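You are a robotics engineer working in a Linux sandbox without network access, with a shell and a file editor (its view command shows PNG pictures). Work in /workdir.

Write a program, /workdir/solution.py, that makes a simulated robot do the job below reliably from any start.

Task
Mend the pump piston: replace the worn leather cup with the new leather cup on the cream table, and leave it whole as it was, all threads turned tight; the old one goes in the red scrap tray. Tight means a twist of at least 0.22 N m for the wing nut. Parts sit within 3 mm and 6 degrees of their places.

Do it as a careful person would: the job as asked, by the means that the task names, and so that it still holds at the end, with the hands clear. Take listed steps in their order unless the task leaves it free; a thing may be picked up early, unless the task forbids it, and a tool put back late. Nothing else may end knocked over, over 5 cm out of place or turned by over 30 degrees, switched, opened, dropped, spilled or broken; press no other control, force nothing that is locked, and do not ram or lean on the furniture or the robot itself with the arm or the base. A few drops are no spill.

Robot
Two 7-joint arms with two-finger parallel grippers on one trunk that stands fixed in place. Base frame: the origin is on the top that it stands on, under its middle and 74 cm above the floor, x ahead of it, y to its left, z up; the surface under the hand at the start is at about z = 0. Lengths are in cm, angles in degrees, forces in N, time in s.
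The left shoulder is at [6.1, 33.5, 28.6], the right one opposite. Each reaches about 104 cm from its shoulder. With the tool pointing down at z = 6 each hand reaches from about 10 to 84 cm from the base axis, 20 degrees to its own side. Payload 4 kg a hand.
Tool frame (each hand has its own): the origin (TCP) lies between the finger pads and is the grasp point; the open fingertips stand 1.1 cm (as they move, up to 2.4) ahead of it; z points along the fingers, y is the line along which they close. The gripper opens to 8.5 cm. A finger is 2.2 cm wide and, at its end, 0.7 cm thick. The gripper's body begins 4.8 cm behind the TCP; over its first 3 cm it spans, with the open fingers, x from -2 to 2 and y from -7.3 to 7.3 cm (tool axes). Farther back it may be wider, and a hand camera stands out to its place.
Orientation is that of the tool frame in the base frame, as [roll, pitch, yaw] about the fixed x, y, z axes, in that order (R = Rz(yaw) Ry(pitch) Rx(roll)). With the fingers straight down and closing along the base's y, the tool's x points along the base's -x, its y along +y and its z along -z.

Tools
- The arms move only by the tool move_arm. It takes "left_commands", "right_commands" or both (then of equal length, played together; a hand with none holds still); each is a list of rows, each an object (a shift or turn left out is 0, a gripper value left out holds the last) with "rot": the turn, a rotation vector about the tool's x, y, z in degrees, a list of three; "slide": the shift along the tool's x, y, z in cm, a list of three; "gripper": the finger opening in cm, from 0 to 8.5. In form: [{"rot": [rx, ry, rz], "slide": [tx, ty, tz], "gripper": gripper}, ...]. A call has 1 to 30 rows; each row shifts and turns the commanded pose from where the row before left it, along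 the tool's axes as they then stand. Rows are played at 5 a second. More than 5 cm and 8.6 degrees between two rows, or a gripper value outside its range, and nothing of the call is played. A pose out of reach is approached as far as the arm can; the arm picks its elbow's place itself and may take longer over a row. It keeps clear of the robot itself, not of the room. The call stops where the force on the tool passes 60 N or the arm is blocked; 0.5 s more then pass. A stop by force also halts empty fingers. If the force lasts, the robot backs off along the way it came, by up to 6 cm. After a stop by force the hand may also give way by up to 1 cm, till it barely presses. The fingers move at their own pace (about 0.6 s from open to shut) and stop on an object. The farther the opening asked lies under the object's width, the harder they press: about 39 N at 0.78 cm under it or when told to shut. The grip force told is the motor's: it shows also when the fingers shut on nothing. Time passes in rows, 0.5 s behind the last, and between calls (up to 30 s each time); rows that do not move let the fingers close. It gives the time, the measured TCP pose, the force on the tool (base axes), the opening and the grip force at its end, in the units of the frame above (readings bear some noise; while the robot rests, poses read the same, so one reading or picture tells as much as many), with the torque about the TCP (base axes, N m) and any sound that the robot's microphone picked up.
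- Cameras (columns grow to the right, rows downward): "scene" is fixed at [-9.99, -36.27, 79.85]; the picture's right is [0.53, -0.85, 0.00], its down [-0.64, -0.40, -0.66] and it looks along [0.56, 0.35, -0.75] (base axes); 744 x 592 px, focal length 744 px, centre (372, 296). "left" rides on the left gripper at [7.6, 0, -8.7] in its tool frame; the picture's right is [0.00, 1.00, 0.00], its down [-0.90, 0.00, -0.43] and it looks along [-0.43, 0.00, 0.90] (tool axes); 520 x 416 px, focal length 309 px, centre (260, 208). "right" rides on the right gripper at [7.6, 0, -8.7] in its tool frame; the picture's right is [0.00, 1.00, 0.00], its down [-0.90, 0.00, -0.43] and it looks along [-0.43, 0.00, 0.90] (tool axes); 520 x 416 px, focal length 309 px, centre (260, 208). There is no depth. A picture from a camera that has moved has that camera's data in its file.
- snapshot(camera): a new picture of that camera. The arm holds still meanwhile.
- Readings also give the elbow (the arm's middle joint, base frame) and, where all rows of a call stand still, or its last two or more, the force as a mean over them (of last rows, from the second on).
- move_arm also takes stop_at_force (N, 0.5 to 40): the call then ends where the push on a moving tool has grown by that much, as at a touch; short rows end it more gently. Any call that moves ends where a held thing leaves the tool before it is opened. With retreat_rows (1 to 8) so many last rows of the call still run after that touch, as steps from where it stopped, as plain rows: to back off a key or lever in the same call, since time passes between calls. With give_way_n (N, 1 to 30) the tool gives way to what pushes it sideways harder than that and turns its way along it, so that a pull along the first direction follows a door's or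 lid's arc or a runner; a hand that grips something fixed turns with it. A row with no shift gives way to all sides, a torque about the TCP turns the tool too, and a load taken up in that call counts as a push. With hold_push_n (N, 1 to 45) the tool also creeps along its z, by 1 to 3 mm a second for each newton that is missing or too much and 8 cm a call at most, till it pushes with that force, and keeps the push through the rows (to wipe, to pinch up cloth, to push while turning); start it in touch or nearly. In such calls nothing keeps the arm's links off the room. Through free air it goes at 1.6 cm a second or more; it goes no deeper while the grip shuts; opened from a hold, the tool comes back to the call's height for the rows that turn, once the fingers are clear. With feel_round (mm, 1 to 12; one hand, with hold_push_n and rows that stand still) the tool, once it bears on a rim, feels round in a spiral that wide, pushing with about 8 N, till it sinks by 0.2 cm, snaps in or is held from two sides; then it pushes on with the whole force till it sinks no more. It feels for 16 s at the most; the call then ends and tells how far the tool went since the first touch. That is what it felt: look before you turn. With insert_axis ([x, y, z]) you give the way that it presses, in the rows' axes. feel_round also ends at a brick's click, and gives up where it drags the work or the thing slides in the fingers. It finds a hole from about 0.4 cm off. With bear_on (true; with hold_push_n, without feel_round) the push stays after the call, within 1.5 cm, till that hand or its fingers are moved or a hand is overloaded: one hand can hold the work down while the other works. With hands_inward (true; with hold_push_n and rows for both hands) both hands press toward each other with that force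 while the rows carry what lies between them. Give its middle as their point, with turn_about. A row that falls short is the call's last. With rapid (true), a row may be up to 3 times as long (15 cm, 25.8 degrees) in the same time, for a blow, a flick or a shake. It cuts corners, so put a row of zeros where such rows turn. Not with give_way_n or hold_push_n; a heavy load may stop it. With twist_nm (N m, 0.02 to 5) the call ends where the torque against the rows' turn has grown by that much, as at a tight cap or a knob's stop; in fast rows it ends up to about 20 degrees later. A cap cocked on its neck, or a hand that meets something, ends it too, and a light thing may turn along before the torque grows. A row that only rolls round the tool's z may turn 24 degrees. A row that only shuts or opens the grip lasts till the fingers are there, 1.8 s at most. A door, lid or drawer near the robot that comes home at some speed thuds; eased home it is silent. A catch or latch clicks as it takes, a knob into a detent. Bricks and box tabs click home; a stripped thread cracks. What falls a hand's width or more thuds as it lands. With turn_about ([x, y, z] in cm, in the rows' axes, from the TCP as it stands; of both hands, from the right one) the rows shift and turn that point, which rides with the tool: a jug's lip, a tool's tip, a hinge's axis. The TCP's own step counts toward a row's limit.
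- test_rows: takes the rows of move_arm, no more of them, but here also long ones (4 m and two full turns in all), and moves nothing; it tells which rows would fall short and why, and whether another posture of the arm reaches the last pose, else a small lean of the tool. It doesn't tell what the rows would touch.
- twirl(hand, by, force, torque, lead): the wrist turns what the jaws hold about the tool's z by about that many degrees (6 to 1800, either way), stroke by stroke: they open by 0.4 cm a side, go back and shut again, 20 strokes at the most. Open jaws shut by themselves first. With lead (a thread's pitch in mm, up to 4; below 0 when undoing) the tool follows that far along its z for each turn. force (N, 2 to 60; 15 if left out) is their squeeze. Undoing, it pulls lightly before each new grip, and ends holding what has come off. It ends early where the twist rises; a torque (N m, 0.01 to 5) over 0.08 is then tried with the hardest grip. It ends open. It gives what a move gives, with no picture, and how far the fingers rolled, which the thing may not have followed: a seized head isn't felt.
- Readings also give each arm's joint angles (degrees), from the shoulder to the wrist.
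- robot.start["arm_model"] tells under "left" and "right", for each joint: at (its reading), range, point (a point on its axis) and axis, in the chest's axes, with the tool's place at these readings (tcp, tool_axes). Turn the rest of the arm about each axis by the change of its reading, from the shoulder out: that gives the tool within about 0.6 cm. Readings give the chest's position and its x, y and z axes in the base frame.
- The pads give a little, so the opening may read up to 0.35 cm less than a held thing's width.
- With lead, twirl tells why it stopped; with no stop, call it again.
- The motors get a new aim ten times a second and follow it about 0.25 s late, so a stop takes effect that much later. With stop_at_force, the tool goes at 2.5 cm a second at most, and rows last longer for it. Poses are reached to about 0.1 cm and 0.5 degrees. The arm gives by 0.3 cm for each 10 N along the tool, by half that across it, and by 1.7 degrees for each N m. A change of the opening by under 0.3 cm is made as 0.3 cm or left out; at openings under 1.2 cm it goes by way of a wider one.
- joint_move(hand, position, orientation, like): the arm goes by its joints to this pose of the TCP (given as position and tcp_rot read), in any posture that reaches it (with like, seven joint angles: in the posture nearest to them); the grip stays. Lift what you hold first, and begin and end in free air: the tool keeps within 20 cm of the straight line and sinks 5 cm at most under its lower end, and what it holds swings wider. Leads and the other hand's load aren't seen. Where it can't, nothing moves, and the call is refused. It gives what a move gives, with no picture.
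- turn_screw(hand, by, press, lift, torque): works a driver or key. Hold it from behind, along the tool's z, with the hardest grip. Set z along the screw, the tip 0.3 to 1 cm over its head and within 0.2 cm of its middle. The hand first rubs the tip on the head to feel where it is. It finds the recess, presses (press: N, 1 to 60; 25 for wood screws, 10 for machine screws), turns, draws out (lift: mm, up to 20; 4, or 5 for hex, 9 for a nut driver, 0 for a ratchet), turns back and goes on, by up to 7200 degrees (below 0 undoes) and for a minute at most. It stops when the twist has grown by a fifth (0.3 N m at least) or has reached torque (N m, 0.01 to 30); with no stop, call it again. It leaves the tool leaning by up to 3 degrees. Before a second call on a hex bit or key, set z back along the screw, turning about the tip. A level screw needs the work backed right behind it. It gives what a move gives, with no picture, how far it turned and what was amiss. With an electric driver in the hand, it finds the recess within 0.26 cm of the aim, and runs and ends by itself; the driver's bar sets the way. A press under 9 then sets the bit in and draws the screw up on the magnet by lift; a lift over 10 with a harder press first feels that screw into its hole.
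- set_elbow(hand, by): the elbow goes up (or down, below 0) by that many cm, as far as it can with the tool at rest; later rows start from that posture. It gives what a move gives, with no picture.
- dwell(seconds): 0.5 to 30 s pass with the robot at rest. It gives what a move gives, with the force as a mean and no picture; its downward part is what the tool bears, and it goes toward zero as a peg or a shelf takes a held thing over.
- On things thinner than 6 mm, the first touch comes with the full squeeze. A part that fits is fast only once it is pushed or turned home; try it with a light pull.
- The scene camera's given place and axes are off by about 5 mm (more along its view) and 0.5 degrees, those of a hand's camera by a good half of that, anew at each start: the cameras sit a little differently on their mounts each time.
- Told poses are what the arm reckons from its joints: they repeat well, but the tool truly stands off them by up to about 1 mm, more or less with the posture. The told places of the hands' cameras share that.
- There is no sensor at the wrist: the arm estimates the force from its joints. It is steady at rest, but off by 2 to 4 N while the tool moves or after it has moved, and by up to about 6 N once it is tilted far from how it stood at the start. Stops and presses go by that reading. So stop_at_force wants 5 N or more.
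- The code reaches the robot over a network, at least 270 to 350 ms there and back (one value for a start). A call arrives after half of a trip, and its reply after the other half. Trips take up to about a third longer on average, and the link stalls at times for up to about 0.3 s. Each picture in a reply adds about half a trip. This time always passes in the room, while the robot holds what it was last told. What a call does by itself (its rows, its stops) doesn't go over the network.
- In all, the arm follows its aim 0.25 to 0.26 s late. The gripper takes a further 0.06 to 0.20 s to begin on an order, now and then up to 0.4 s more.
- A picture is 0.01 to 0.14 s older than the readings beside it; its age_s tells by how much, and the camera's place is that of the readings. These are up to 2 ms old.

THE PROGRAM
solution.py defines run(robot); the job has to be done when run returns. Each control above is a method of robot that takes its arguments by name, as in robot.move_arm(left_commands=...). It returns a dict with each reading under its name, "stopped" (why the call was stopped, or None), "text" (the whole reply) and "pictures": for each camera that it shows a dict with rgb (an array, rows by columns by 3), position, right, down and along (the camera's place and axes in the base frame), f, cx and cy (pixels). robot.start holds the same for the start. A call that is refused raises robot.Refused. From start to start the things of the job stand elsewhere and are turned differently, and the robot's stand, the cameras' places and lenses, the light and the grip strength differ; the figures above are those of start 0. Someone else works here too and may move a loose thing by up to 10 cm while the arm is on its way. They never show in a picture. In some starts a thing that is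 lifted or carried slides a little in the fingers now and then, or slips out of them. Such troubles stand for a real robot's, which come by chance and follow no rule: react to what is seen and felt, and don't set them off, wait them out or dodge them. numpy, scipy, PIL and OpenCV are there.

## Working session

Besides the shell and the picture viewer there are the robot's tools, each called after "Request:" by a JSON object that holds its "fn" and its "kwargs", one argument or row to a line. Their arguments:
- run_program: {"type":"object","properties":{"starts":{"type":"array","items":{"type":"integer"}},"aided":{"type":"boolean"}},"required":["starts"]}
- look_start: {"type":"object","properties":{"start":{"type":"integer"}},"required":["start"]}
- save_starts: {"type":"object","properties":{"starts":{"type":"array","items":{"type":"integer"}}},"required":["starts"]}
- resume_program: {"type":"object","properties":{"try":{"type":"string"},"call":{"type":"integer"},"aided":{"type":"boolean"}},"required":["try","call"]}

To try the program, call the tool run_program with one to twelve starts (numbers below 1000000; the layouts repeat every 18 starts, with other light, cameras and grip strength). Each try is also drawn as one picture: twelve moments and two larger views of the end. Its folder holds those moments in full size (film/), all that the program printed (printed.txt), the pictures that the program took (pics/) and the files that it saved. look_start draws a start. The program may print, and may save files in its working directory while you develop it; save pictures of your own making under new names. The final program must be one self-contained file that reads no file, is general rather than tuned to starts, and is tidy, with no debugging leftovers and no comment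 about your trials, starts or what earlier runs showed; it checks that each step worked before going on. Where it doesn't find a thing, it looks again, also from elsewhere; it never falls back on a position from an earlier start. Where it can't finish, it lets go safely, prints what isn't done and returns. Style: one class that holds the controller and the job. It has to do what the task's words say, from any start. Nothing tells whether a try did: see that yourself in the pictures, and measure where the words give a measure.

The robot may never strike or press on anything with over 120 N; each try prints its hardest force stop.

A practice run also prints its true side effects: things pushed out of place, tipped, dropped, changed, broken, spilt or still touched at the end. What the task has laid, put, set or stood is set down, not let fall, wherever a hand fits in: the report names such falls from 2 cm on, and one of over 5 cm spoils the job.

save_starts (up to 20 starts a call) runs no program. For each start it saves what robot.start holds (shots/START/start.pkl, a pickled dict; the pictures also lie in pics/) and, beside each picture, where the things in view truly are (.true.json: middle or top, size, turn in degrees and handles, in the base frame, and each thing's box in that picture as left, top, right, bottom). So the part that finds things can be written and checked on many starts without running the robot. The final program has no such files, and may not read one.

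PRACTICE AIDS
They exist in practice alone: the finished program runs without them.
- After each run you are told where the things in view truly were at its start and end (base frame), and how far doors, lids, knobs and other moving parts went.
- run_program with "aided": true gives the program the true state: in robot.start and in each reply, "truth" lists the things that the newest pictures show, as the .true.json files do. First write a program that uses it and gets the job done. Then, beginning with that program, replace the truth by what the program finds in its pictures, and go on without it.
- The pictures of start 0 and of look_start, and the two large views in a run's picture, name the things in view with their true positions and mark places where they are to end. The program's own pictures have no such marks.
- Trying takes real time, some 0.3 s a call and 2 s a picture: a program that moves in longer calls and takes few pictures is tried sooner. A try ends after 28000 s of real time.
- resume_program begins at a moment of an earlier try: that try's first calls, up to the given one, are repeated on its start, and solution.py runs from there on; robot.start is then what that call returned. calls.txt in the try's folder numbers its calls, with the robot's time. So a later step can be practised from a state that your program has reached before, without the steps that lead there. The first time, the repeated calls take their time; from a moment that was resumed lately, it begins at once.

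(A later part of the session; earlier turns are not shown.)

```bash
cd /workdir && cat dev/sight.py
```

```text
"""Mend the pump piston: swap its worn leather cup for the new one.

The right hand does the work. Things are found by their colour and then placed exactly by laying the edges of
their shapes on the edges in the pictures. Lengths are in cm, angles in degrees, poses are 4x4 matrices.
"""
from itertools import chain, cycle, product
from types import SimpleNamespace

import cv2
import numpy as np
from numpy.linalg import inv, norm
from scipy.ndimage import distance_transform_edt, gaussian_filter, map_coordinates, maximum_filter
from scipy.optimize import minimize
from scipy.spatial import cKDTree
from scipy.spatial.transform import Rotation


# Geometry

def wrap(angle, period=360.0):
    return (angle + period / 2) % period - period / 2


def unit(vector):
    return vector / (norm(vector, axis=-1, keepdims=True) + 1e-12)


def frame(place=(0, 0, 0), turn=(0, 0, 0)):
    """A pose from a place and a rotation vector."""
    pose = np.eye(4)
    pose[:3, :3] = cv2.Rodrigues(np.radians(np.array(turn, float)))[0]
    pose[:3, 3] = place
    return pose


def apply(pose, points):
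    return np.asarray(points) @ pose[:3, :3].T + pose[:3, 3]


def about(pivot, move):
    """A move that is given in the pivot's frame, as a move in the base frame."""
    return pivot @ move @ inv(pivot)


def tilt_of(pose):
    return np.degrees(np.arccos(np.clip(pose[2, 2], -1, 1)))


def is_level(pose):
    return abs(pose[2, 2]) > 0.95


def at_height(pose, z):
    return frame((0, 0, z - pose[2, 3])) @ pose


def yaw_of(pose):
    return np.degrees(np.arctan2(-pose[0, 1], pose[1, 1]))


# Shapes: their edges (points with directions), their round walls and tests for what lies within them

def within(polygon):
    """A quick test of whether points of a plane lie well within a polygon."""
    polygon, cell = np.array(polygon, float), 0.02
    low = polygon.min(0) - 5 * cell
    mask = np.zeros((np.ptp(polygon, axis=0)[::-1] / cell + 11).astype(int), np.uint8)
    cv2.fillPoly(mask, [np.round((polygon - low) / cell).astype(np.int32)], 1)
    mask = cv2.erode(mask, np.ones((5, 5), np.uint8)).astype(bool)
    return lambda a, b: mask[np.clip(((b - low[1]) / cell).astype(int), 0, mask.shape[0] - 1),
                             np.clip(((a - low[0]) / cell).astype(int), 0, mask.shape[1] - 1)]


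def line(start, end):
    way = np.subtract(end, start)
    count = max(1, round(norm(way) / 0.25))
    return np.hstack([start + np.outer((np.arange(count) + 0.5) / count, way), np.tile(unit(way), (count, 1))])


def circle(radius, z):
    angle = np.linspace(0, 2 * np.pi, int(16 + 16 * radius), endpoint=False)
    c, s = np.cos(angle), np.sin(angle)
    return np.stack([radius * c, radius * s, 0 * c + z, -s, c, 0 * c], 1)


def box(x, y):
    return np.array([(-x, -y), (x, -y), (x, y), (-x, y)]) / 2


def turned(profile):
    """A body of revolution about z, from its (radius, height) profile."""
    inside = within(profile)
    return SimpleNamespace(edges=np.vstack([circle(r, z) for r, z in profile if r > 0]),
                           walls=[(a, b) for a, b in zip(profile, profile[1:]) if b[1] > a[1]],
                           solids=[lambda p: inside(np.hypot(p[..., 0], p[..., 1]), p[..., 2])])


def slab(polygon, low, high, axes=(0, 1, 2)):
    """A polygon in the first two of the axes, drawn out along the third."""
    inside = within(polygon)
    rims = [np.array([(a, b, c) for a, b in polygon])[:, np.argsort(axes)] for c in (low, high)]
    return SimpleNamespace(edges=np.vstack([line(a, b) for rim in rims for a, b in zip(rim, np.roll(rim, 1, 0))]),
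                           walls=[],
                           solids=[lambda p: inside(p[..., axes[0]], p[..., axes[1]])
                                   & (p[..., axes[2]] > low + 0.04) & (p[..., axes[2]] < high - 0.04)])


def raised(shape, z):
    return SimpleNamespace(edges=shape.edges + (0, 0, z, 0, 0, 0),
                           walls=[np.add(wall, (0, z)) for wall in shape.walls],
                           solids=[lambda p, solid=solid: solid(p - (0, 0, z)) for solid in shape.solids])


def joined(*shapes):
    return SimpleNamespace(edges=np.vstack([shape.edges for shape in shapes]),
                           walls=[wall for shape in shapes for wall in shape.walls],
                           solids=[solid for shape in shapes for solid in shape.solids])


CUP_SHAPE = turned([(0.67, 0), (2.67, 0), (2.8, 1.6), (2.5, 1.6), (2.4, 0.38), (0.67, 0.38)])
FOLLOWER_SHAPE = turned([(0.65, 0), (2.19, 0), (2.19, 0.35), (1.19, 0.35), (1.19, 2.38), (0.65, 2.38)])
HUB = turned([(0.64, 0), (1.04, 0), (1.04, 1.07), (0.64, 1.07)])
WING = np.array([(0.85, 0.28), (2.28, 0.65), (2.65, 1.5), (2.3, 2.08), (1.64, 2.02), (0.85, 1.32)])
NUT_SHAPE = joined(HUB, *(slab(WING * (side, 1), -0.25, 0.25, (0, 2, 1)) for side in (1, -1)))
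HEXAGON = 0.7 * np.array([(np.sin(a), np.cos(a)) for a in np.arange(6) * np.pi / 3])
PLATE_TOP, ROD_TOP, TRAY_FLOOR = 1.0, 10.6, 0.4
BARE_PISTON = joined(slab(box(11.65, 8.05), 0, PLATE_TOP),
                     *(slab(HEXAGON + bolt, PLATE_TOP, 1.12) for bolt in box(9.48, 5.85)),
                     raised(CUP_SHAPE, 4.2), turned([(0, 4.6), (2.24, 4.6), (2.24, 6.8), (0, 6.8)]),
                     turned([(0, 6.8), (0.52, 6.8), (0.52, ROD_TOP), (0, ROD_TOP)]))
WHOLE_PISTON = joined(BARE_PISTON, raised(CUP_SHAPE, 6.8), raised(FOLLOWER_SHAPE, 7.2), raised(HUB, 9.6))
TRAY_SHAPE = joined(slab(box(14, 11), 2.35, 2.4), slab(box(13.4, 10.4), 0, 0.05))


# Colours, from a picture's tint: red and blue against green and the lightness, all relative to the table,
# and the local contrast

def is_table(red, blue, light, detail):
    return (red > -0.08) & (red < 0.16) & (blue > -0.16) & (blue < 0.06) & (light > -0.7)


def is_green(red, blue, light, detail):
    return (red < -0.14) & (light < -0.3)


def is_red(red, blue, light, detail):
    return (red > 0.6) & (blue > -0.15)


def is_tan(red, blue, light, detail):
    return (red > 0.2) & (red < 0.75) & (blue < -0.05) & (red + blue > -0.22)


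def is_black(red, blue, light, detail):
    return (abs(red) < 0.25) & (light < -0.7)


def is_brass(red, blue, light, detail):
    return (blue < -0.25) & (red + blue < -0.12)


def is_steel(red, blue, light, detail):
    return (abs(red) < 0.16) & (blue > 0.03 + light / 6) & (detail > 0.25)


# The things of the job. rests are the ways a thing can lie, as (tilt, spin about its own axis); standing, it looks
# the same after each period of turning. share is the least part of it that shows its colour. seat is the height of
# its foot on the piston. The jaws come at it open by wide and shut to squeeze, with their tips so high over its foot.

def thing(name, shape, colour, radius, middle, period=0, rests=((0, 0),), share=0.5, **handling):
    return SimpleNamespace(name=name, shape=shape, colour=colour, radius=radius, middle=np.array([0, 0, middle]),
                           period=period, share=share, **handling,
                           rests=[frame(turn=(tilt, 0, 0)) @ frame(turn=(0, 0, spin)) for tilt, spin in rests])


CUP = dict(radius=2.8, middle=0.9, rests=((0, 0), (180, 0)), seat=6.8, wide=7.6, squeeze=4.8, tips=0.18)
PISTON = thing('piston', WHOLE_PISTON, is_green, 6.5, 1.0, period=180, share=0.3)
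TRAY = thing('scrap tray', TRAY_SHAPE, is_red, 7.0, 1.2, period=180)
NEW_CUP = thing('new cup', CUP_SHAPE, is_tan, **CUP)
WORN_CUP = thing('worn cup', CUP_SHAPE, is_black, **CUP)
FOLLOWER = thing('follower', FOLLOWER_SHAPE, is_brass, 2.2, 0.6, rests=((0, 0), (116, 0), (180, 0)),
                 seat=7.2, wide=5.0, squeeze=0.0, tips=1.37)
NUT = thing('wing nut', NUT_SHAPE, is_steel, 2.65, 1.3, period=180, share=0.4,
            rests=((0, 0), (129, 0), (180, 0), (90, 22), (90, -22)), seat=9.6, wide=4.5, squeeze=0.0, tips=0.24)
THINGS = (PISTON, TRAY, NEW_CUP, WORN_CUP, FOLLOWER, NUT)
THREAD_PITCH = 0.175


def middle_of(item, pose):
    return apply(pose, item.middle)


def foot_of(item, pose):
    """The height of a thing's lowest point."""
    return apply(pose, item.shape.edges[:, :3])[:, 2].min()


def resting(item, rest, yaw, place):
    """The pose of a thing that lies in the given way, turned by yaw, with its middle over a place on a surface."""
    pose = frame(turn=(0, 0, yaw)) @ rest
    return frame(np.subtract(place, (*middle_of(item, pose)[:2], foot_of(item, pose)))) @ pose


# Pictures

CELL = 0.5
GRID = np.stack(np.meshgrid(np.arange(-10, 90, CELL), np.arange(-75, 55, CELL), indexing='ij'), -1)
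RAY_STEPS = 0.1 * 1.13 ** np.arange(42)
FIT_STEPS = np.array([0.1, 0.1, 0.1, 2, 2, 2, 0.06, 0.06, 0.06, 0.1, 0.1, 0.1])


def fingertips(gap):
    """How far the fingertips stand ahead of the TCP."""
    return np.interp(gap, (0, 2.1, 4, 5.6, 7, 8.5), (2.4, 2.38, 2.25, 2.0, 1.65, 1.1))


def to_pixels(view, local):
    return view.centre + view.f * local[..., :2] / np.maximum(local[..., 2:], 1e-3)


def project(view, points):
    return to_pixels(view, apply(inv(view.pose), points))


def on_level(view, pixel, z):
    ray = view.pose[:3, :3] @ (*(pixel - view.centre) / view.f, 1)
    return view.pose[:3, 3] + ray * (z - view.pose[2, 3]) / min(ray[2], -1e-3)


def on_grid(view, layer, z):
    """A layer of a picture as a map of the level z, with 0 where the picture does not show it."""
    pixels = project(view, np.dstack([GRID, np.full(GRID.shape[:2], z)])).clip(-9, 9999).astype(np.float32)
    return cv2.remap(layer.astype(np.float32) * view.clear, pixels, None, cv2.INTER_LINEAR)


def edge_field(rgb, blur):
    """Edge strength (0 to 1, by the local contrast) and doubled edge direction, as two layers."""
    image = cv2.GaussianBlur(np.log(rgb.astype(np.float32) + 20), (0, 0), blur)
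    gx, gy = (cv2.Scharr(image, cv2.CV_32F, *order, scale=1 / 32) for order in ((1, 0), (0, 1)))
    field = np.stack([(gx * gx - gy * gy).sum(2), (2 * gx * gy).sum(2)])
    size = np.sqrt(np.hypot(*field))
    local = cv2.GaussianBlur(cv2.dilate(size, np.ones((5, 5), np.uint8)), (0, 0), 1.5)
    return field / ((size + 1e-6) * (local + 0.03 / blur))


def camera_pose(picture):
    return np.vstack([np.column_stack([picture[key] for key in ('right', 'down', 'along', 'position')]), (0, 0, 0, 1)])


def make_view(picture, mount=np.eye(4), tool=None, gap=None):
    """A picture made ready for searching. mount corrects the camera's pose; the tool's fingers are masked out."""
    rgb, pose = picture['rgb'], camera_pose(picture)
    blur = np.clip(0.12 * picture['f'] / pose[2, 3], 1.3, 2.2)
    view = SimpleNamespace(pose=pose @ mount, f=picture['f'], centre=np.array([picture['cx'], picture['cy']]) - 0.5,
                           clear=np.ones(rgb.shape[:2], np.uint8),
                           fields={'fine': edge_field(rgb, 0.8), 'coarse': edge_field(rgb, blur)})
    if tool is not None:
        inner, tip = gap / 2, fingertips(gap)
        pad = [(inner, tip), (inner + 0.85, tip), (inner + 1.9, tip - 3.2), (inner, tip - 3.8)]
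        links = [(inner, tip - 3.2), (inner + 4, tip - 3.4), (8.5, -4), (8.5, -6), (inner, -6)]
        palm = [(-inner, -4.7), (inner, -4.7), (0, -6)]
        for side, (half, corners) in product((1, -1), ((1.15, pad), (1.6, links), (2.0, palm))):
            points = apply(tool, [(x, side * y, z) for x in (half, -half) for y, z in corners])
            cv2.fillConvexPoly(view.clear, cv2.convexHull(np.round(project(view, points)).astype(np.int32)), 0)
    red, green, blue = cv2.split(cv2.GaussianBlur(np.log(cv2.medianBlur(rgb, 3).astype(np.float32) + 8), (0, 0), 0.8))
    tint = np.stack([red - green, blue - green, (red + green + blue) / 3])
    shown = (on_grid(view, view.clear, 0) > 0.99) & (norm(GRID - (35, -10), axis=2) < 35)
    table = np.array([on_grid(view, layer, 0)[shown] for layer in tint]) if shown.sum() > 50 else tint[:, view.clear > 0]
    table = table[:, table[2] >= np.percentile(table[2], 30)]
    detail = cv2.morphologyEx(tint[2], cv2.MORPH_GRADIENT, np.ones((9, 9), np.uint8))
    view.tint = np.concatenate([tint - np.median(table, axis=1)[:, None, None], [detail]])
    return view


def hidden(points, eye, bodies):
    """Which of the points one of the (shape, pose) bodies hides from the eye."""
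    way = points[:, None] + unit(eye - points)[:, None] * RAY_STEPS[:, None]
    covered = np.zeros(len(points), bool)
    for shape, pose in bodies:
        local = apply(inv(pose), way)
        for solid in shape.solids:
            covered |= solid(local).any(1)
    return covered


def outline(view, shape, pose, others=()):
    """The edges of a shape that a view shows, and a weight that is under 1 where much of it is covered."""
    eye, edges = view.pose[:3, 3], [shape.edges]
    x, y, z = apply(inv(pose), eye)
    for (r0, z0), (r1, z1) in shape.walls:
        reach = (r0 + (r1 - r0) * (z - z0) / (z1 - z0)) / (np.hypot(x, y) + 1e-6)
        for side in (1, -1) if abs(reach) < 1 else ():
            angle = np.arctan2(y, x) + side * np.arccos(reach)
            edges.append(line(*((r * np.cos(angle), r * np.sin(angle), h) for r, h in ((r0, z0), (r1, z1)))))
    edges = np.vstack(edges)
    edges = edges[~hidden(apply(pose, edges[:, :3]), eye, [(shape, pose)])]
    points = apply(pose, edges[:, :3])
    shown = (map_coordinates(view.clear, project(view, points).T[::-1], order=0) > 0) & ~hidden(points, eye, others)
    return edges[shown], min(1.0, shown.sum() / (0.7 * len(shown) + 1))


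def match(view, field, seen, pose, shifts=np.zeros((1, 2))):
    """How well an outline lies on a picture's edges, for each shift in pixels: about 0.5 for the right thing."""
    edges, weight = seen
    local = inv(view.pose) @ pose
    pixels = to_pixels(view, apply(local, edges[:, :3]))
    u, v = (to_pixels(view, apply(local, edges[:, :3] + 0.02 * edges[:, 3:])) - pixels).T
    length = np.hypot(u, v) + 1e-9
    normals = np.stack([v * v - u * u, -2 * u * v]) / length * weight / (length.sum() + 1e-9)
    where = pixels.T[::-1, None] + shifts.T[::-1, :, None]
    return sum(map_coordinates(layer, where, order=1) @ normal for layer, normal in zip(view.fields[field], normals))


def fit(views, shape, pose, spread, pivot=None, others=(), starts=((0,),)):
    """Move a shape till its edges lie on those of the views.

    spread tells how far it may be off, along and about the pivot's axes; six more values free the camera's mount.
    starts are moves to begin from. Gives the pose, how well it matches, and the correction of the mount.
    """
    pivot = frame(pose[:3, 3]) if pivot is None else pivot
    spread = np.pad(np.array(spread, float), (0, 12 - len(spread)))
    free = spread > 0

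    def arrange(steps):
        move = np.zeros(12)
        move[free] = steps * FIT_STEPS[free]
        return about(pivot, frame(move[:3], move[3:6])) @ pose, frame(move[6:9], move[9:])

    def quality(steps, field):
        placed, mount = arrange(steps)
        return np.mean([match(view, field, seen, about(view.pose, inv(mount)) @ placed)
                        for view, seen in zip(views, outlines)])

    def cost(steps, field):
        return 0.02 * np.sum((steps * FIT_STEPS[free] / spread[free]) ** 2) - 10 * quality(steps, field)

    outlines, results = [outline(view, shape, pose, others) for view in views], []
    for steps in sorted(np.array(starts) / FIT_STEPS[free], key=lambda start: cost(start, 'coarse'))[:4]:
        for field in ('coarse', 'fine'):
            outlines = [outline(view, shape, arrange(steps)[0], others) for view in views]
            steps = minimize(cost, steps, (field,), 'BFGS', options=dict(eps=0.02, gtol=0.02, maxiter=50)).x
        results.append((cost(steps, 'fine'), quality(steps, 'fine'), *arrange(steps)))
    _, score, placed, mount = min(results, key=lambda result: result[0])
    return placed, score, mount


def coloured(view, item, pose, others=()):
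    """The share of a thing's patch in the picture that has the thing's colour."""
    edges = outline(view, item.shape, pose, others)[0]
    if len(edges) < 20:
        return 0.0
    hull = cv2.convexHull(project(view, apply(pose, edges[:, :3])).astype(np.int32))
    patch = (cv2.fillConvexPoly(np.zeros_like(view.clear), hull, 1) & view.clear) > 0
    return item.colour(*view.tint[:, patch]).sum() / (patch.sum() + 1)


def blobs(view, item, count):
    """Places where the picture has a blob of the thing's colour and size, the clearest first."""
    mask = on_grid(view, item.colour(*view.tint), item.middle[2])
    size = item.radius / CELL
    response = gaussian_filter(mask, 0.5 * size) - gaussian_filter(mask, 1.2 * size)
    peaks = (response == maximum_filter(response, int(1.5 * size))) & (response > 0.04)
    return GRID[peaks][np.argsort(-response[peaks])][:count]


def identify(view, item, place, others=()):
    """The pose in which a thing that rests near a place fits the picture best, and how well."""
    middle, guesses = np.add(place, item.middle), []
    reach = 0.6 * item.radius * view.f / norm(middle - view.pose[:3, 3])
    span = np.arange(-reach, reach, max(2.0, reach / 10))
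    shifts = np.array(list(product(span, span)))
    for rest in item.rests:
        period = item.period if is_level(rest) else 360
        for yaw in range(0, period or 1, 12):
            pose = resting(item, rest, yaw, place)
            scores = match(view, 'coarse', outline(view, item.shape, pose, others), pose, shifts)
            for best in np.argsort(-scores)[:1 if period else 4]:
                shift = on_level(view, project(view, middle) + shifts[best], middle[2]) - middle
                guesses.append((scores[best], frame(shift) @ pose, (1, 1, 0, 0, 0, 15 if period else 0)))
    guesses.sort(key=lambda guess: -guess[0])
    fits = [fit([view], item.shape, pose, spread, others=others)[:2] for _, pose, spread in guesses[:4]]
    return max(fits, key=lambda found: found[1])
```

```bash
cd /workdir && sed -n 1,330p dev/hand.py
```

```text
# The hand

SHOULDERS = {'right': np.array([6.1, -33.5, 28.6]), 'left': np.array([6.1, 33.5, 28.6])}
WRIST = (0, 0, -31)
HIGH, CLEAR, LOW = 31.0, 16.5, 8.0  # TCP heights: over all that stands on the table, over the piston, over a part
OFF_ROD = ROD_TOP + 1.7
FAR_LEAN = 15
SEEN, SURE = 0.35, 0.45
TRIES = 8


def pointing(place, yaw, lean=0):
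    """A tool pose with the fingers down, or leaned toward the camera's side."""
    return frame(place, (0, 0, yaw)) @ frame(turn=(0, 180 + lean, 0))


def easy_yaw(place, hand='right'):
    """The yaw at which the last joint stands near its middle; the camera is then on the far side."""
    x, y, _ = place - SHOULDERS[hand]
    return np.degrees(np.arctan2(y, x)) - 180


def overlooking(place):
    """A tool pose that shows a place from high above."""
    way = (place - SHOULDERS['right']) * (1, 1, 0)
    return at_height(pointing(place - unit(way) * np.clip(norm(way) - 60, 0, 15), easy_yaw(place), 15), HIGH)


def hand_points(gap):
    """Points on the outside of the fingers, the gripper, its camera and the wrist, in the tool's frame."""
    tip, inner = fingertips(gap), gap / 2
    finger = [(1.1, inner + 0.8, tip), (1.4, inner + 2.2, tip - 3.3), (2, 6.1 + 0.14 * gap, -4.8), (2.5, 6, -9),
              (3.4, 3.4, -13), (3.4, 3.4, -33)]
    body = [(2, 0, -4.8), (3.8, 0, -8), (4.7, 0, -14), (4.7, 0, -33)]
    camera = [(6, 1.6, -7), (9.3, 1.6, -7.5), (9.3, 1.6, -11), (8, 4.7, -15)]
    chains = [np.multiply(chain, (x, y, 1)) for chain, sides in ((finger, (1, -1)), (body, (1, -1)), (camera, (1,)))
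              for x in sides for y in (1, -1)]
    return np.vstack([line(a, b)[::3, :3] for chain in chains for a, b in zip(chain, chain[1:])])


def grasp(item, pose, yaw, lean=0):
    """The tool pose that takes a part by its middle, with the fingertips just clear of what it stands on."""
    tool = pointing((0, 0, 0), yaw, lean)
    across, along = tool[:3, 0], tool[:3, 2]
    point = middle_of(item, pose) + 0.8 * across * across[2]
    tips = foot_of(item, pose) + (item.tips if tilt_of(pose) < 15 else 0.2) + 1.1 * abs(across[2])
    return frame(point + along * ((tips - point[2]) / along[2] - fingertips(item.squeeze + 0.4))) @ tool


def grasp_yaws(item, pose):
    """The yaws at which the jaws close squarely on a part."""
    if not is_level(pose):
        return np.degrees(np.arctan2(pose[1, 2], pose[0, 2])) + np.array([180, 0])
    if item.period:
        return yaw_of(pose) + np.array([0, 180]) + (0 if pose[2, 2] > 0 else 90)
    return np.arange(0, 360, 15)


def opening(item, pose):
    return item.wide if tilt_of(pose) < 15 else 2 * item.radius + 2


class PistonMender:
    """Moves the robot, keeps track of where things are, and does the job step by step."""

    def __init__(self, robot):
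        self.robot = robot
        self.tools = {}
        self.read(robot.start)
        self.camera = inv(self.tool) @ camera_pose(robot.start['pictures']['right'])
        self.mount = np.eye(4)
        self.places = {}
        self.table_votes = np.zeros(GRID.shape[:2])
        self.held = None
        self.in_hand = None
        self.lay_as = None

    # Moving

    @property
    def tool(self):
        return self.tools['right']

    @property
    def gap(self):
        return self.readings['right_finger_gap']

    @property
    def rod(self):
        return frame(self.places[PISTON.name][:3, 3])

    def read(self, reply):
        self.readings = reply
        for hand in SHOULDERS:
            turn = Rotation.from_euler('xyz', reply[f'{hand}_tcp_rot'], degrees=True).as_rotvec(degrees=True)
            self.tools[hand] = frame(reply[f'{hand}_position'], turn)

    def play(self, rows, hand='right', **options):
        """Play rows; tells whether they ran to their end."""
        for first in range(0, len(rows), 30):
            self.read(self.robot.move_arm(**{f'{hand}_commands': rows[first:first + 30]}, **options))
            if self.readings['stopped']:
                return False
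        return True

    def follow(self, poses, hand='right', gap=None, **options):
        moves = [inv(a) @ b for a, b in zip([self.tools[hand], *poses], poses)]
        rows = [{'slide': move[:3, 3].tolist(), 'rot': Rotation.from_matrix(move[:3, :3]).as_rotvec(True).tolist()}
                for move in moves]
        if gap is not None:
            rows[0]['gripper'] = gap
        return self.play(rows + [{}], hand, **options)

    def go(self, goal, step=4.0, hand='right', **options):
        """Move in a straight line, turning the way round that keeps the last joint within its range."""
        start = self.tools[hand]
        joint = self.readings[f'{hand}_joint angles'][6]
        here, there = (easy_yaw(pose[:3, 3], hand) for pose in (start, goal))
        turn = there - here + wrap(yaw_of(goal) - there) - joint - wrap(yaw_of(start) - here - joint)
        lean = Rotation.from_matrix((inv(start) @ frame(turn=(0, 0, -turn)) @ goal)[:3, :3]).as_rotvec(True)
        way = goal[:3, 3] - start[:3, 3]
        count = int(max(norm(way) / step, (abs(turn) + norm(lean)) / 8.4)) + 1
        return self.follow([about(frame(start[:3, 3]), frame(way * k, (0, 0, turn * k))) @ start @ frame(turn=lean * k)
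                            for k in np.arange(1, count + 1) / count], hand, **options)

    def settle(self, goal, **options):
        """Go to a pose and make up for what the arm falls short."""
        for _ in range(3):
            if not self.go(goal, **options):
                return False
            if norm(self.tool[:3, 3] - goal[:3, 3]) < 0.06:
                break
        return True

    def creep(self, goal, force, step):
        """Go to a pose slowly; tells whether it got there without a touch."""
        return self.go(goal, step, stop_at_force=force)

    def travel(self, goal, gap=None):
        """Go to a pose by rising, crossing over and sinking; tells whether the hand has kept what it held."""
        near = norm(goal[:2, 3] - self.tool[:2, 3]) < 2.5 and np.trace(goal[:3, :3].T @ self.tool[:3, :3]) > 2.85
        height = max(self.tool[2, 3], goal[2, 3], CLEAR)
        for pose in [goal] if near else [at_height(self.tool, height), at_height(goal, height), goal]:
            if pose is goal or not np.allclose(pose, self.tool, atol=0.25):
                done = self.go(pose, gap=gap if pose[2, 3] > CLEAR - 1 or pose is goal else None)
                if not done and self.held and not self.holding():
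                    return False
                if not done:
                    raise RuntimeError('something is in the way of the hand')
        return True

    def jaws(self, gap):
        self.play([{'gripper': gap}])

    def rater(self, gap, besides=None):
        """A function that rates a tool pose by the room round the hand and by the strain on the arm."""
        points, clutter, things = hand_points(gap), self.clutter_distances(), self.known_things(besides)

        def rate(tool):
            hand = apply(tool, points)
            room = min(things.query(hand, distance_upper_bound=4)[0].min(), 3,
                       map_coordinates(clutter, ((hand[hand[:, 2] < 24, :2] - GRID[0, 0]) / CELL).T, order=1).min() + 1)
            twist = abs(wrap(yaw_of(tool) - easy_yaw(tool[:3, 3])))
            stretch = norm(apply(tool, WRIST) - SHOULDERS['right'])
            return (room - twist / 100 - max(0, twist - 140) / 5 - max(0, stretch - 64) / 2
                    - abs(wrap(yaw_of(tool) - yaw_of(self.tool))) / 400)
        return rate

    # Seeing

    def look(self):
        picture = self.robot.snapshot(camera='right')['pictures']['right']
        self.tools['right'] = camera_pose(picture) @ inv(self.camera)
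        view = make_view(picture, self.mount, self.tool, self.gap)
        if self.tool[2, 3] > HIGH - 3:
            self.table_votes += on_grid(view, np.where(is_table(*view.tint), 1.0, -0.8), 0)
        return view

    def note(self, item, pose):
        self.places[item.name] = pose
        self.table_votes[norm(GRID - middle_of(item, pose)[:2], axis=2) < 1.3 * item.radius + 1.5] = 20

    def clutter_distances(self):
        """A map of how far it is to anything unknown that stands on the table, or to its edge."""
        return CELL * distance_transform_edt(gaussian_filter(1.0 * (self.table_votes > 0), 1.5) > 0.5)

    def known_things(self, besides=None):
        return cKDTree(np.vstack([apply(self.places[item.name], item.shape.edges[:, :3]) for item in THINGS
                                  if item.name in self.places and item is not besides]))

    def floor_at(self, place):
        for item, size, height in ((TRAY, (6.7, 5.2), TRAY_FLOOR), (PISTON, (5.8, 4.0), PLATE_TOP)):
            if item.name in self.places and all(abs(apply(inv(self.places[item.name]), (*place[:2], 0))[:2]) < size):
                return height
        return 0.0

    def free_spot(self, besides=None):
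        """A place on the open table, near the piston and in easy reach."""
        places = np.dstack([GRID, np.ones(GRID.shape[:2])])
        room = np.minimum(self.clutter_distances(), self.known_things(besides).query(places, distance_upper_bound=10)[0])
        worth = (np.minimum(room, 9) - abs(norm(GRID - self.rod[:2, 3], axis=2) - 15) / 5
                 - abs(norm(GRID - SHOULDERS['right'][:2], axis=2) - 44) / 12)
        return np.array([*GRID.reshape(-1, 2)[worth.argmax()], 0.0])

    def find(self, view, item):
        """Look for a thing on the table in one picture, first where it was last seen. Gives its pose, or None."""
        others = [(WHOLE_PISTON, self.places[PISTON.name])] if item is not PISTON else []
        if self.held:
            others.append((self.held.shape, self.tool @ self.in_hand))
        last = [middle_of(item, self.places[item.name])[:2]] if item.name in self.places else []
        found, best = None, SEEN
        for place in [*last, *blobs(view, item, 5)]:
            if (self.table_votes[norm(GRID - place, axis=2) < item.radius + 5] < 0).mean() > 0.65:
                continue
            floor = 0.0 if item is PISTON or item is TRAY else self.floor_at(place)
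            pose, score = identify(view, item, (*place, floor), others)
            if score > best and coloured(view, item, pose, others) > item.share:
                found, best = pose, score
            if best > SURE:
                break
        return found

    def other_views(self):
        yield make_view(self.robot.snapshot(camera='scene')['pictures']['scene'])
        centre = self.rod[:2, 3] if PISTON.name in self.places else np.array([38.0, -8.0])
        for offset, twists in zip(((0, 0), (16, 0), (0, -18), (-10, 0), (0, 16)), cycle(((120, 0, -120), (-60, 60)))):
            place = np.array([*centre + offset, HIGH])
            for twist in twists:
                self.travel(pointing(place, easy_yaw(place) + twist))
                yield self.look()

    def search(self, item, views=()):
        """Find a thing in the pictures at hand, or else look for it from many sides."""
        self.places.pop(item.name, None)
        for view in chain(views, self.other_views()):
            pose = self.find(view, item)
            if pose is not None:
                self.places[item.name] = pose
                return
        raise RuntimeError(f'the {item.name} is nowhere to be seen')

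    def locate(self, item, stance, levels=(HIGH, CLEAR, LOW), level=1):
        """Come down over a thing look by look, till it lies still where it is expected. Gives its pose."""
        for _ in range(3 * TRIES):
            if item.name not in self.places:
                self.search(item)
                level = 0
            expected = self.places[item.name]
            self.travel(at_height(stance(expected), levels[level]) if level else overlooking(expected[:3, 3]))
            pose = self.find(self.look(), item)
            if pose is None:
                if not level:
                    del self.places[item.name]
                level = max(level - 1, 0)
                continue
            self.note(item, pose)
            if norm(middle_of(item, pose) - middle_of(item, expected)) < levels[level] / 20:
                if level == len(levels) - 1:
                    return pose
                level += 1
        raise RuntimeError(f'the {item.name} cannot be made out')

    def on_rod(self, item):
        """Look at the piston from above. Gives the part's pose if it is the topmost on the rod, else None."""
        above = apply(self.rod, (0, 0, 17.5))
        self.travel(pointing(above, easy_yaw(above)), item.wide)
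        view, others = self.look(), [(BARE_PISTON, self.places[PISTON.name])]
        rises = np.arange(0, ROD_TOP - item.seat + 0.2, 0.2)
        starts = list(product(rises, range(0, 180, 6))) if item.period else rises[:, None]
        pose, score, _ = fit([view], item.shape, at_height(self.rod, item.seat), (0, 0, 3, 0, 0, 2 * item.period),
                             others=others, starts=starts)
        there = score > SEEN - 0.05 and coloured(view, item, pose, others) > item.share
        return pose if there else None

    def check_grip(self):
        """Measure how the held part sits between the fingers; tells whether it was seen there."""
        if not self.holding():
            return False
        item, view = self.held, self.look()
        squash = np.diag([1, self.gap / (2 * item.radius) if item.squeeze else 1, 1, 1])
        starts = product(np.arange(-0.9, 1, 0.15), (0,), np.arange(-0.6, 0.7, 0.3), range(-15, 16, 5),
                         *([range(-40, 41, 10)] if item.period else []))
        pose, score, _ = fit([view], item.shape, self.tool @ squash @ self.in_hand,
                             (0.2, 0.1, 0.1, 0, 1.5, 15 if item.period else 0),
                             self.tool @ frame(middle_of(item, self.in_hand)), starts=list(starts))
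        if score > SEEN - 0.05:
            self.in_hand = inv(self.tool @ squash) @ pose
        return score > SEEN - 0.05

    # Handling loose parts

    def holding(self):
        if self.held and self.gap < self.held.squeeze + 0.2:
            self.places[self.held.name] = resting(self.held, np.eye(4), 0, (*self.tool[:2, 3], 0))
            self.held = None
        return self.held is not None

    def held_foot(self):
        return foot_of(self.held, self.tool @ self.in_hand)

    def grip(self, item, pose):
        self.jaws(item.squeeze)
        self.held, self.lay_as, self.in_hand = item, pose, inv(self.tool) @ pose
        self.in_hand[1, 3] -= middle_of(item, self.in_hand)[1]
        self.places.pop(item.name, None)
        return self.holding()

    def release(self):
        item, self.held = self.held, None
        self.jaws(min(8.5, self.gap + 1.6))
        return item

    def pick(self, item, lean=0):
        """Take a part from the table; tells whether the hand holds it."""
        def stance(pose):
            tools = [grasp(item, pose, yaw, lean) for yaw in grasp_yaws(item, pose)]
            return max(tools, key=self.rater(opening(item, pose), item))

        self.jaws(item.wide)
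        pose = self.locate(item, stance)
        tool = stance(pose)
        self.travel(at_height(tool, LOW), opening(item, pose))
        self.settle(frame((0, 0, 3)) @ tool)
        self.creep(tool, 10, 0.5)
        seen = self.find(self.look(), item)
        there = seen is not None and norm(middle_of(item, seen) - middle_of(item, pose)) < 0.5
        if there and self.tool[2, 3] < tool[2, 3] + 0.5 and self.grip(item, pose):
            self.go(frame((0, 0, 2)) @ self.tool, 1.0)
```

```bash
cd /workdir && sed -n 331,800p dev/hand.py; cat dev/debug.py; cat dev/build.sh
```

```text
            self.check_grip()
        if not self.holding():
            self.go(at_height(self.tool, LOW), 2.0, gap=opening(item, pose))
        return self.holding()

    def lay(self, place):
        """Set the held part down as it stood before; tells whether it is then seen lying there."""
        item = self.held
        poses = [resting(item, self.lay_as, yaw, place) for yaw in range(0, 360, 15)]
        rate = self.rater(self.gap + 1.6)
        pose = max(poses, key=lambda pose: rate(pose @ inv(self.in_hand)))
        if self.travel(frame((0, 0, 4)) @ pose @ inv(self.in_hand)):
            self.check_grip()
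        if not self.holding():
            return False
        tool = pose @ inv(self.in_hand)
        self.creep(frame((0, 0, 0.7)) @ tool, 10, 0.5)
        self.creep(frame((0, 0, -0.5)) @ tool, 6, 0.15)
        if not self.holding():
            return False
        self.release()
        self.places[item.name] = pose
        self.go(at_height(self.tool, 11))
        seen = self.find(self.look(), item)
        if seen is not None:
            self.note(item, seen)
        return seen is not None

    # Working on the rod

    def turn_nut(self, angle, **options):
        """Turn the hand about the rod as the thread leads; above 0 undoes."""
        count = int(abs(angle) / 8.4) + 1
        return self.follow([about(self.rod, frame((0, 0, THREAD_PITCH * part / 360), (0, 0, part))) @ self.tool
                            for part in angle * np.arange(1, count + 1) / count], **options)

    def nut_grasp(self, height, yaw):
        return grasp(NUT, at_height(self.rod, height), yaw)

    def regrip_nut(self, height, yaw):
        """Let go of the nut, turn back round its wings and take it again."""
        self.jaws(6.4)
        self.settle(self.nut_grasp(height, yaw), stop_at_force=20)
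        self.jaws(NUT.squeeze)
        if self.gap < 1.5:
            raise RuntimeError('the fingers have missed the wing nut')

    def nut_is_free(self):
        """Pull lightly: a nut that is still on the thread holds the hand down."""
        before = self.tool[2, 3]
        self.play([{'slide': [0, 0, -0.1]}] * 3)
        free = self.tool[2, 3] - before > 0.19
        if not free:
            self.play([{'slide': [0, 0, 0.3]}])
        return free

    def unscrew(self, pose):
        """Undo the nut by half turns till it comes off the thread, and keep hold of it."""
        first = easy_yaw(pose[:3, 3]) - 90
        yaw, height = first + wrap(yaw_of(pose) - first, 180) / 1, pose[2, 3]
        self.travel(at_height(self.nut_grasp(height, yaw), 15), 6.4)
        self.creep(self.nut_grasp(height, yaw), 10, 0.5)
        for _ in range(24):
            self.regrip_nut(height, yaw)
            stroke = min(180, first + 200 - yaw)
            self.turn_nut(stroke)
            height = min(height + THREAD_PITCH * stroke / 360, ROD_TOP)
            if self.nut_is_free():
                return self.grip(NUT, frame((0, 0, 0.3)) @ at_height(self.rod, height) @ frame(turn=(0, 0, yaw + stroke)))
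            yaw += stroke - 180
        self.jaws(6.4)
        raise RuntimeError('the wing nut does not come off')

    def take_off(self, item, pose, lean=0):
        """Take a part off the rod; tells whether the hand holds it clear of the rod."""
        if item is NUT:
            self.unscrew(pose)
        else:
            pose = at_height(pose, item.seat) if pose[2, 3] < item.seat + 0.3 else pose
            tool = grasp(item, pose, easy_yaw(pose[:3, 3]), lean)
            self.settle(at_height(tool, 14.5))
            self.creep(tool, 10, 0.5)
            self.settle(tool, stop_at_force=10)
            self.grip(item, pose)
        if self.holding():
            self.creep(frame((0, 0, OFF_ROD - self.held_foot())) @ self.tool, 15, 0.5)
        if self.holding() and self.held_foot() < ROD_TOP:
            self.creep(pose @ inv(self.in_hand), 10, 0.5)
            self.release()
        self.check_grip()
        return self.holding()

    def fetch(self, item, lean=0):
        """Take a part from the rod or from the table, wherever it is."""
        pose = None if item.name in self.places and item is NEW_CUP else self.on_rod(item)
        return self.pick(item, lean) if pose is None else self.take_off(item, pose, lean)

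    def aim_at_rod(self, twist):
        """Hold the part upright just over the rod. Gives its pose there, or None if it is not seen in the hand."""
        yaw = easy_yaw(self.rod[:3, 3]) + twist + yaw_of(self.tool @ self.in_hand) - yaw_of(self.tool)
        pose = at_height(self.rod, OFF_ROD) @ frame(turn=(0, 0, yaw))
        if not self.travel(pose @ inv(self.in_hand)) or not self.check_grip():
            return None
        pose = at_height(pose, ROD_TOP + 0.5) @ frame(turn=(0, 0, wrap(yaw_of(self.tool @ self.in_hand) - yaw)))
        return pose if self.settle(pose @ inv(self.in_hand), step=1.0, stop_at_force=10) else None

    def slide_on(self, item):
        """Slide the held part down the rod to its seat; tells whether it got there."""
        pose = self.aim_at_rod(0)
        if pose is None:
            return False
        seated = at_height(pose, item.seat - 0.5) @ inv(self.in_hand)
        self.creep(seated, 6, 0.15)
        for _ in range(3):
            if self.holding() and self.held_foot() > item.seat + 0.2:
                self.play([{}] * 5, hold_push_n=6, feel_round=5, insert_axis=(-self.tool[2, :3]).tolist())
        if self.holding() and self.held_foot() < item.seat + 0.5:
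            self.release()
            return True
        return False

    def twist(self):
        return self.readings['right_moment'][2]

    def pull_tight(self, idle):
        """Turn on in small steps while the nut resists; tells whether it bore well over the twist that is asked."""
        for step in range(24):
            self.turn_nut(-3)
            if self.twist() - idle > 0.65:
                loaded = self.twist()
                self.jaws(6.4)
                self.play([{}] * 2)
                if loaded - self.twist() > 0.4:
                    return True
                self.jaws(NUT.squeeze)
            if step >= 5 and self.twist() - idle < 0.25:
                break
        return False

    def screw_on(self):
        """Start the held nut on the thread and run it down by half turns; tells whether it came tight."""
        pose = self.aim_at_rod(90)
        if pose is None:
            return False
        self.creep(at_height(pose, ROD_TOP - 0.6) @ inv(self.in_hand), 6, 0.1)
        if not self.holding():
            return False
        height, wings = self.held_foot(), yaw_of(pose) - yaw_of(self.tool)
        self.turn_nut(-180)
        if not self.holding() or self.nut_is_free():
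            return False
        self.held, idle = None, [self.twist()]
        easy = easy_yaw(pose[:3, 3])
        yaw = easy + 90 + wrap(yaw_of(self.tool) + wings - easy - 90, 180)
        for _ in range(20):
            height = max(height - THREAD_PITCH / 2, NUT.seat)
            self.regrip_nut(height, yaw)
            while (left := wrap(yaw_of(self.tool) - easy) + 90) > 4:
                if self.turn_nut(-left, twist_nm=0.4):
                    idle.append(self.twist())
                    break
                if self.pull_tight(np.median(idle)):
                    return True
            yaw = yaw_of(self.tool) + 180
        self.jaws(6.4)
        return False

    # The steps of the job

    def survey(self):
        """Find the piston, correct the hand camera by it, map the free table and find the tray and the new cup."""
        parked = np.array([36.0, 20.0, 70.0])
        self.go(pointing(parked, easy_yaw(parked, 'left'), 35), hand='left', gap=2.0)
        self.search(PISTON, [make_view(picture) for picture in [self.robot.start['pictures']['scene']]])
        self.locate(PISTON, None, (HIGH,), 0)
        views = []
        for height, twists in ((HIGH, range(-150, 151, 60)), (18, (90, 0, -90))):
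            above = apply(self.rod, (0, 0, height))
            for twist in twists:
                self.travel(pointing(above, easy_yaw(above) + twist))
                views.append(self.look())
        pose, score, self.mount = fit(views[1:6:3] + views[6:], WHOLE_PISTON, self.places[PISTON.name],
                                      (1, 1, 0, 0, 0, 3, 0.3, 0.3, 0.3, 0.4, 0.4, 0.4),
                                      starts=[(x, y, 0, 0, 0, 0, 0, 0, 0) for x, y in product(np.arange(-0.6, 0.7, 0.2), repeat=2)])
        if score < SEEN:
            raise RuntimeError('the piston cannot be measured')
        self.note(PISTON, pose)
        for view in views:
            view.pose = view.pose @ self.mount
        for item in (TRAY, NEW_CUP):
            self.search(item, views)
            self.locate(item, None, (HIGH,), 0)

    def set_aside(self, item):
        for _ in range(TRIES):
            if self.fetch(item) and self.lay(self.free_spot()):
                return
        raise RuntimeError(f'the {item.name} could not be set aside')

    def scrap(self):
        for _ in range(TRIES):
            if self.fetch(WORN_CUP, FAR_LEAN):
                tray = self.locate(TRAY, lambda pose: overlooking(pose[:3, 3]), (HIGH, CLEAR))
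                if self.holding() and self.lay(apply(tray, (0, 0, TRAY_FLOOR))) and self.is_scrapped():
                    return
        raise RuntimeError('the worn cup could not be laid in the tray')

    def is_scrapped(self):
        return self.floor_at(middle_of(WORN_CUP, self.places[WORN_CUP.name])) == TRAY_FLOOR

    def refit(self, item):
        on_rod = None
        for _ in range(TRIES):
            if self.pick(item) if on_rod is None else self.take_off(item, on_rod):
                done = self.screw_on() if item is NUT else self.slide_on(item)
                if self.holding():
                    self.lay(self.free_spot())
                    on_rod = None
                    continue
                on_rod = self.on_rod(item)
                if done and on_rod is not None and on_rod[2, 3] < item.seat + 0.3:
                    self.places.pop(item.name, None)
                    return
        raise RuntimeError(f'the {item.name} could not be fitted')

    def withdraw(self):
        """Set down whatever the hand still holds and lift it clear."""
        if self.holding():
            self.lay(self.free_spot())
        self.go(at_height(self.tool, HIGH))

    def mend(self):
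        steps = [('find the parts', self.survey),
                 ('take off the wing nut', lambda: self.set_aside(NUT)),
                 ('take off the follower', lambda: self.set_aside(FOLLOWER)),
                 ('lay the worn cup in the tray', self.scrap),
                 ('fit the new cup', lambda: self.refit(NEW_CUP)),
                 ('fit the follower', lambda: self.refit(FOLLOWER)),
                 ('screw the wing nut tight', lambda: self.refit(NUT))]
        try:
            while steps:
                steps[0][1]()
                del steps[0]
            print('The piston is mended and the worn cup lies in the tray.')
        except (RuntimeError, self.robot.Refused) as trouble:
            print(f'Stopped, as {trouble}. Not done: {", ".join(name for name, _ in steps)}.')
        self.withdraw()


def run(robot):
    PistonMender(robot).mend()


# ---- development logging (not part of the final program)
import pickle as _pickle, time as _time, traceback as _tb
_LOG=open('log.txt','w'); _S=SimpleNamespace(depth=0,n=0,shots=[],truth={},me=None)
def _f(x):
    if isinstance(x,SimpleNamespace): return getattr(x,'name','view')
    if isinstance(x,np.ndarray) and x.shape==(4,4): return f'<{x[0,3]:.2f},{x[1,3]:.2f},{x[2,3]:.2f} y{yaw_of(x):.0f} t{tilt_of(x):.1f}>'
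    if isinstance(x,np.ndarray): return str(np.round(x,2).tolist()) if x.size<8 else 'arr'
    if isinstance(x,(tuple,list)): return '('+','.join(map(_f,x[:6]))+')'
    if isinstance(x,(float,np.floating)): return f'{x:.2f}'
    return 'fn' if callable(x) else str(x)
def _log(*a): print(' '*_S.depth+' '.join(map(str,a)),file=_LOG,flush=True)
def _wrap(name,fn,pre=True):
    def w(*a,**k):
        b=[x for x in a if not isinstance(x,PistonMender)]
        if pre: _log('>',name,*map(_f,b))
        _S.depth+=1
        try: r=fn(*a,**k)
        finally: _S.depth-=1
        if not pre or r is not None: _log('=',name,*([] if pre else [_f(x) for x in b[1:3]]),'->',_f(r))
        return r
    return w
class _Robot:
    def __init__(s,r): s.r=r; s.start=r.start; s.Refused=r.Refused
    def __getattr__(s,n):
        def call(**k):
            o=getattr(s.r,n)(**k); _S.n+=1
            for t in o.get('truth',[]):
                if 'centre' in t and not (t['name']=='leather cup' and abs(t['centre'][2]-5)<.15 and t['tilt']<3):
                    old=_S.truth.get(t['name']); _S.truth[t['name']]=t
                    if n=='snapshot' and t['name'] not in('leaflet','piston spacer') and getattr(_S,'shown',{}).get(t['name'])!=(t['centre'],t['yaw'],t['tilt']):
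                        _log('  T',t['name'],t['centre'],'y',t['yaw'],'t',t['tilt']); _S.shown={**getattr(_S,'shown',{}),t['name']:(t['centre'],t['yaw'],t['tilt'])}
            if n=='snapshot':
                m=_S.me; _S.shots.append(dict(n=_S.n,cam=k['camera'],pic=dict(o['pictures'][k['camera']]),gap=m.gap,mount=m.mount,camera=m.camera,places=dict(m.places),held=m.held and m.held.name,in_hand=m.in_hand,truth=dict(_S.truth)))
                _log(f'#{_S.n} snap',k['camera'])
            elif 'right_position' in o:
                h='left' if 'left_commands' in k else 'right'; rows=k.get(h+'_commands',[])
                ex=[l[:110] for l in o['text'].split('\n') if not l.startswith(('left_','right_','time','chest')) and 'joints allow' not in l]
                R=Rotation.from_euler('xyz',o[h+'_tcp_rot'],degrees=True).as_matrix()
                _log(f'#{_S.n}',n if n!='move_arm' else f'{h[0]}{len(rows)}',o['time'],o[h+'_position'],f'y{yaw_of(R):.0f} l{180-tilt_of(R):.0f}','F',o[h+'_wrist_force'],'Mz',o[h+'_moment'][2],'g',o[h+'_finger_gap'],o[h+'_gripper_force'],'j7',o[h+'_joint angles'][6],'el',[round(x) for x in o[h+'_elbow']],*[f'{a}={b}' for a,b in k.items() if 'commands' not in a and a!='insert_axis'],ex or '')
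            return o
        return call
for _n in 'search locate on_rod check_grip grip pick lay unscrew take_off aim_at_rod slide_on pull_tight screw_on survey set_aside scrap refit withdraw nut_is_free stand_up free_spot find'.split():
    if hasattr(PistonMender,_n): setattr(PistonMender,_n,_wrap(_n,getattr(PistonMender,_n)))
_fit=fit
def fit(*a,**k):
    r=_fit(*a,**k)
    if 'starts' in k: _log('= fit',_f(r),'in tool',_f(inv(_S.me.tool)@r[0]) if _S.me.held else '')
    return r
identify=_wrap('identify',identify,False); coloured=_wrap('coloured',coloured,False)
def _main(m): m.mend()
def run(robot):
    m=_S.me=PistonMender(_Robot(robot))
    try: _main(m)
    except Exception: _log(_tb.format_exc()); print(_tb.format_exc()[-600:])
    finally: _pickle.dump(dict(shots=_S.shots,votes=m.table_votes,places=m.places),open('dbg.pkl','wb'))
#!/bin/bash
# build.sh [debug [extra.py]]
cd /workdir
cat dev/sight.py dev/hand.py > solution.py
if [ "$1" = debug ]; then cat dev/debug.py $2 >> solution.py; fi
python -c "import ast;ast.parse(open('solution.py').read())" && wc -l solution.py
```

```bash
cd /workdir && dev/build.sh debug
```

```text
1020 solution.py
```

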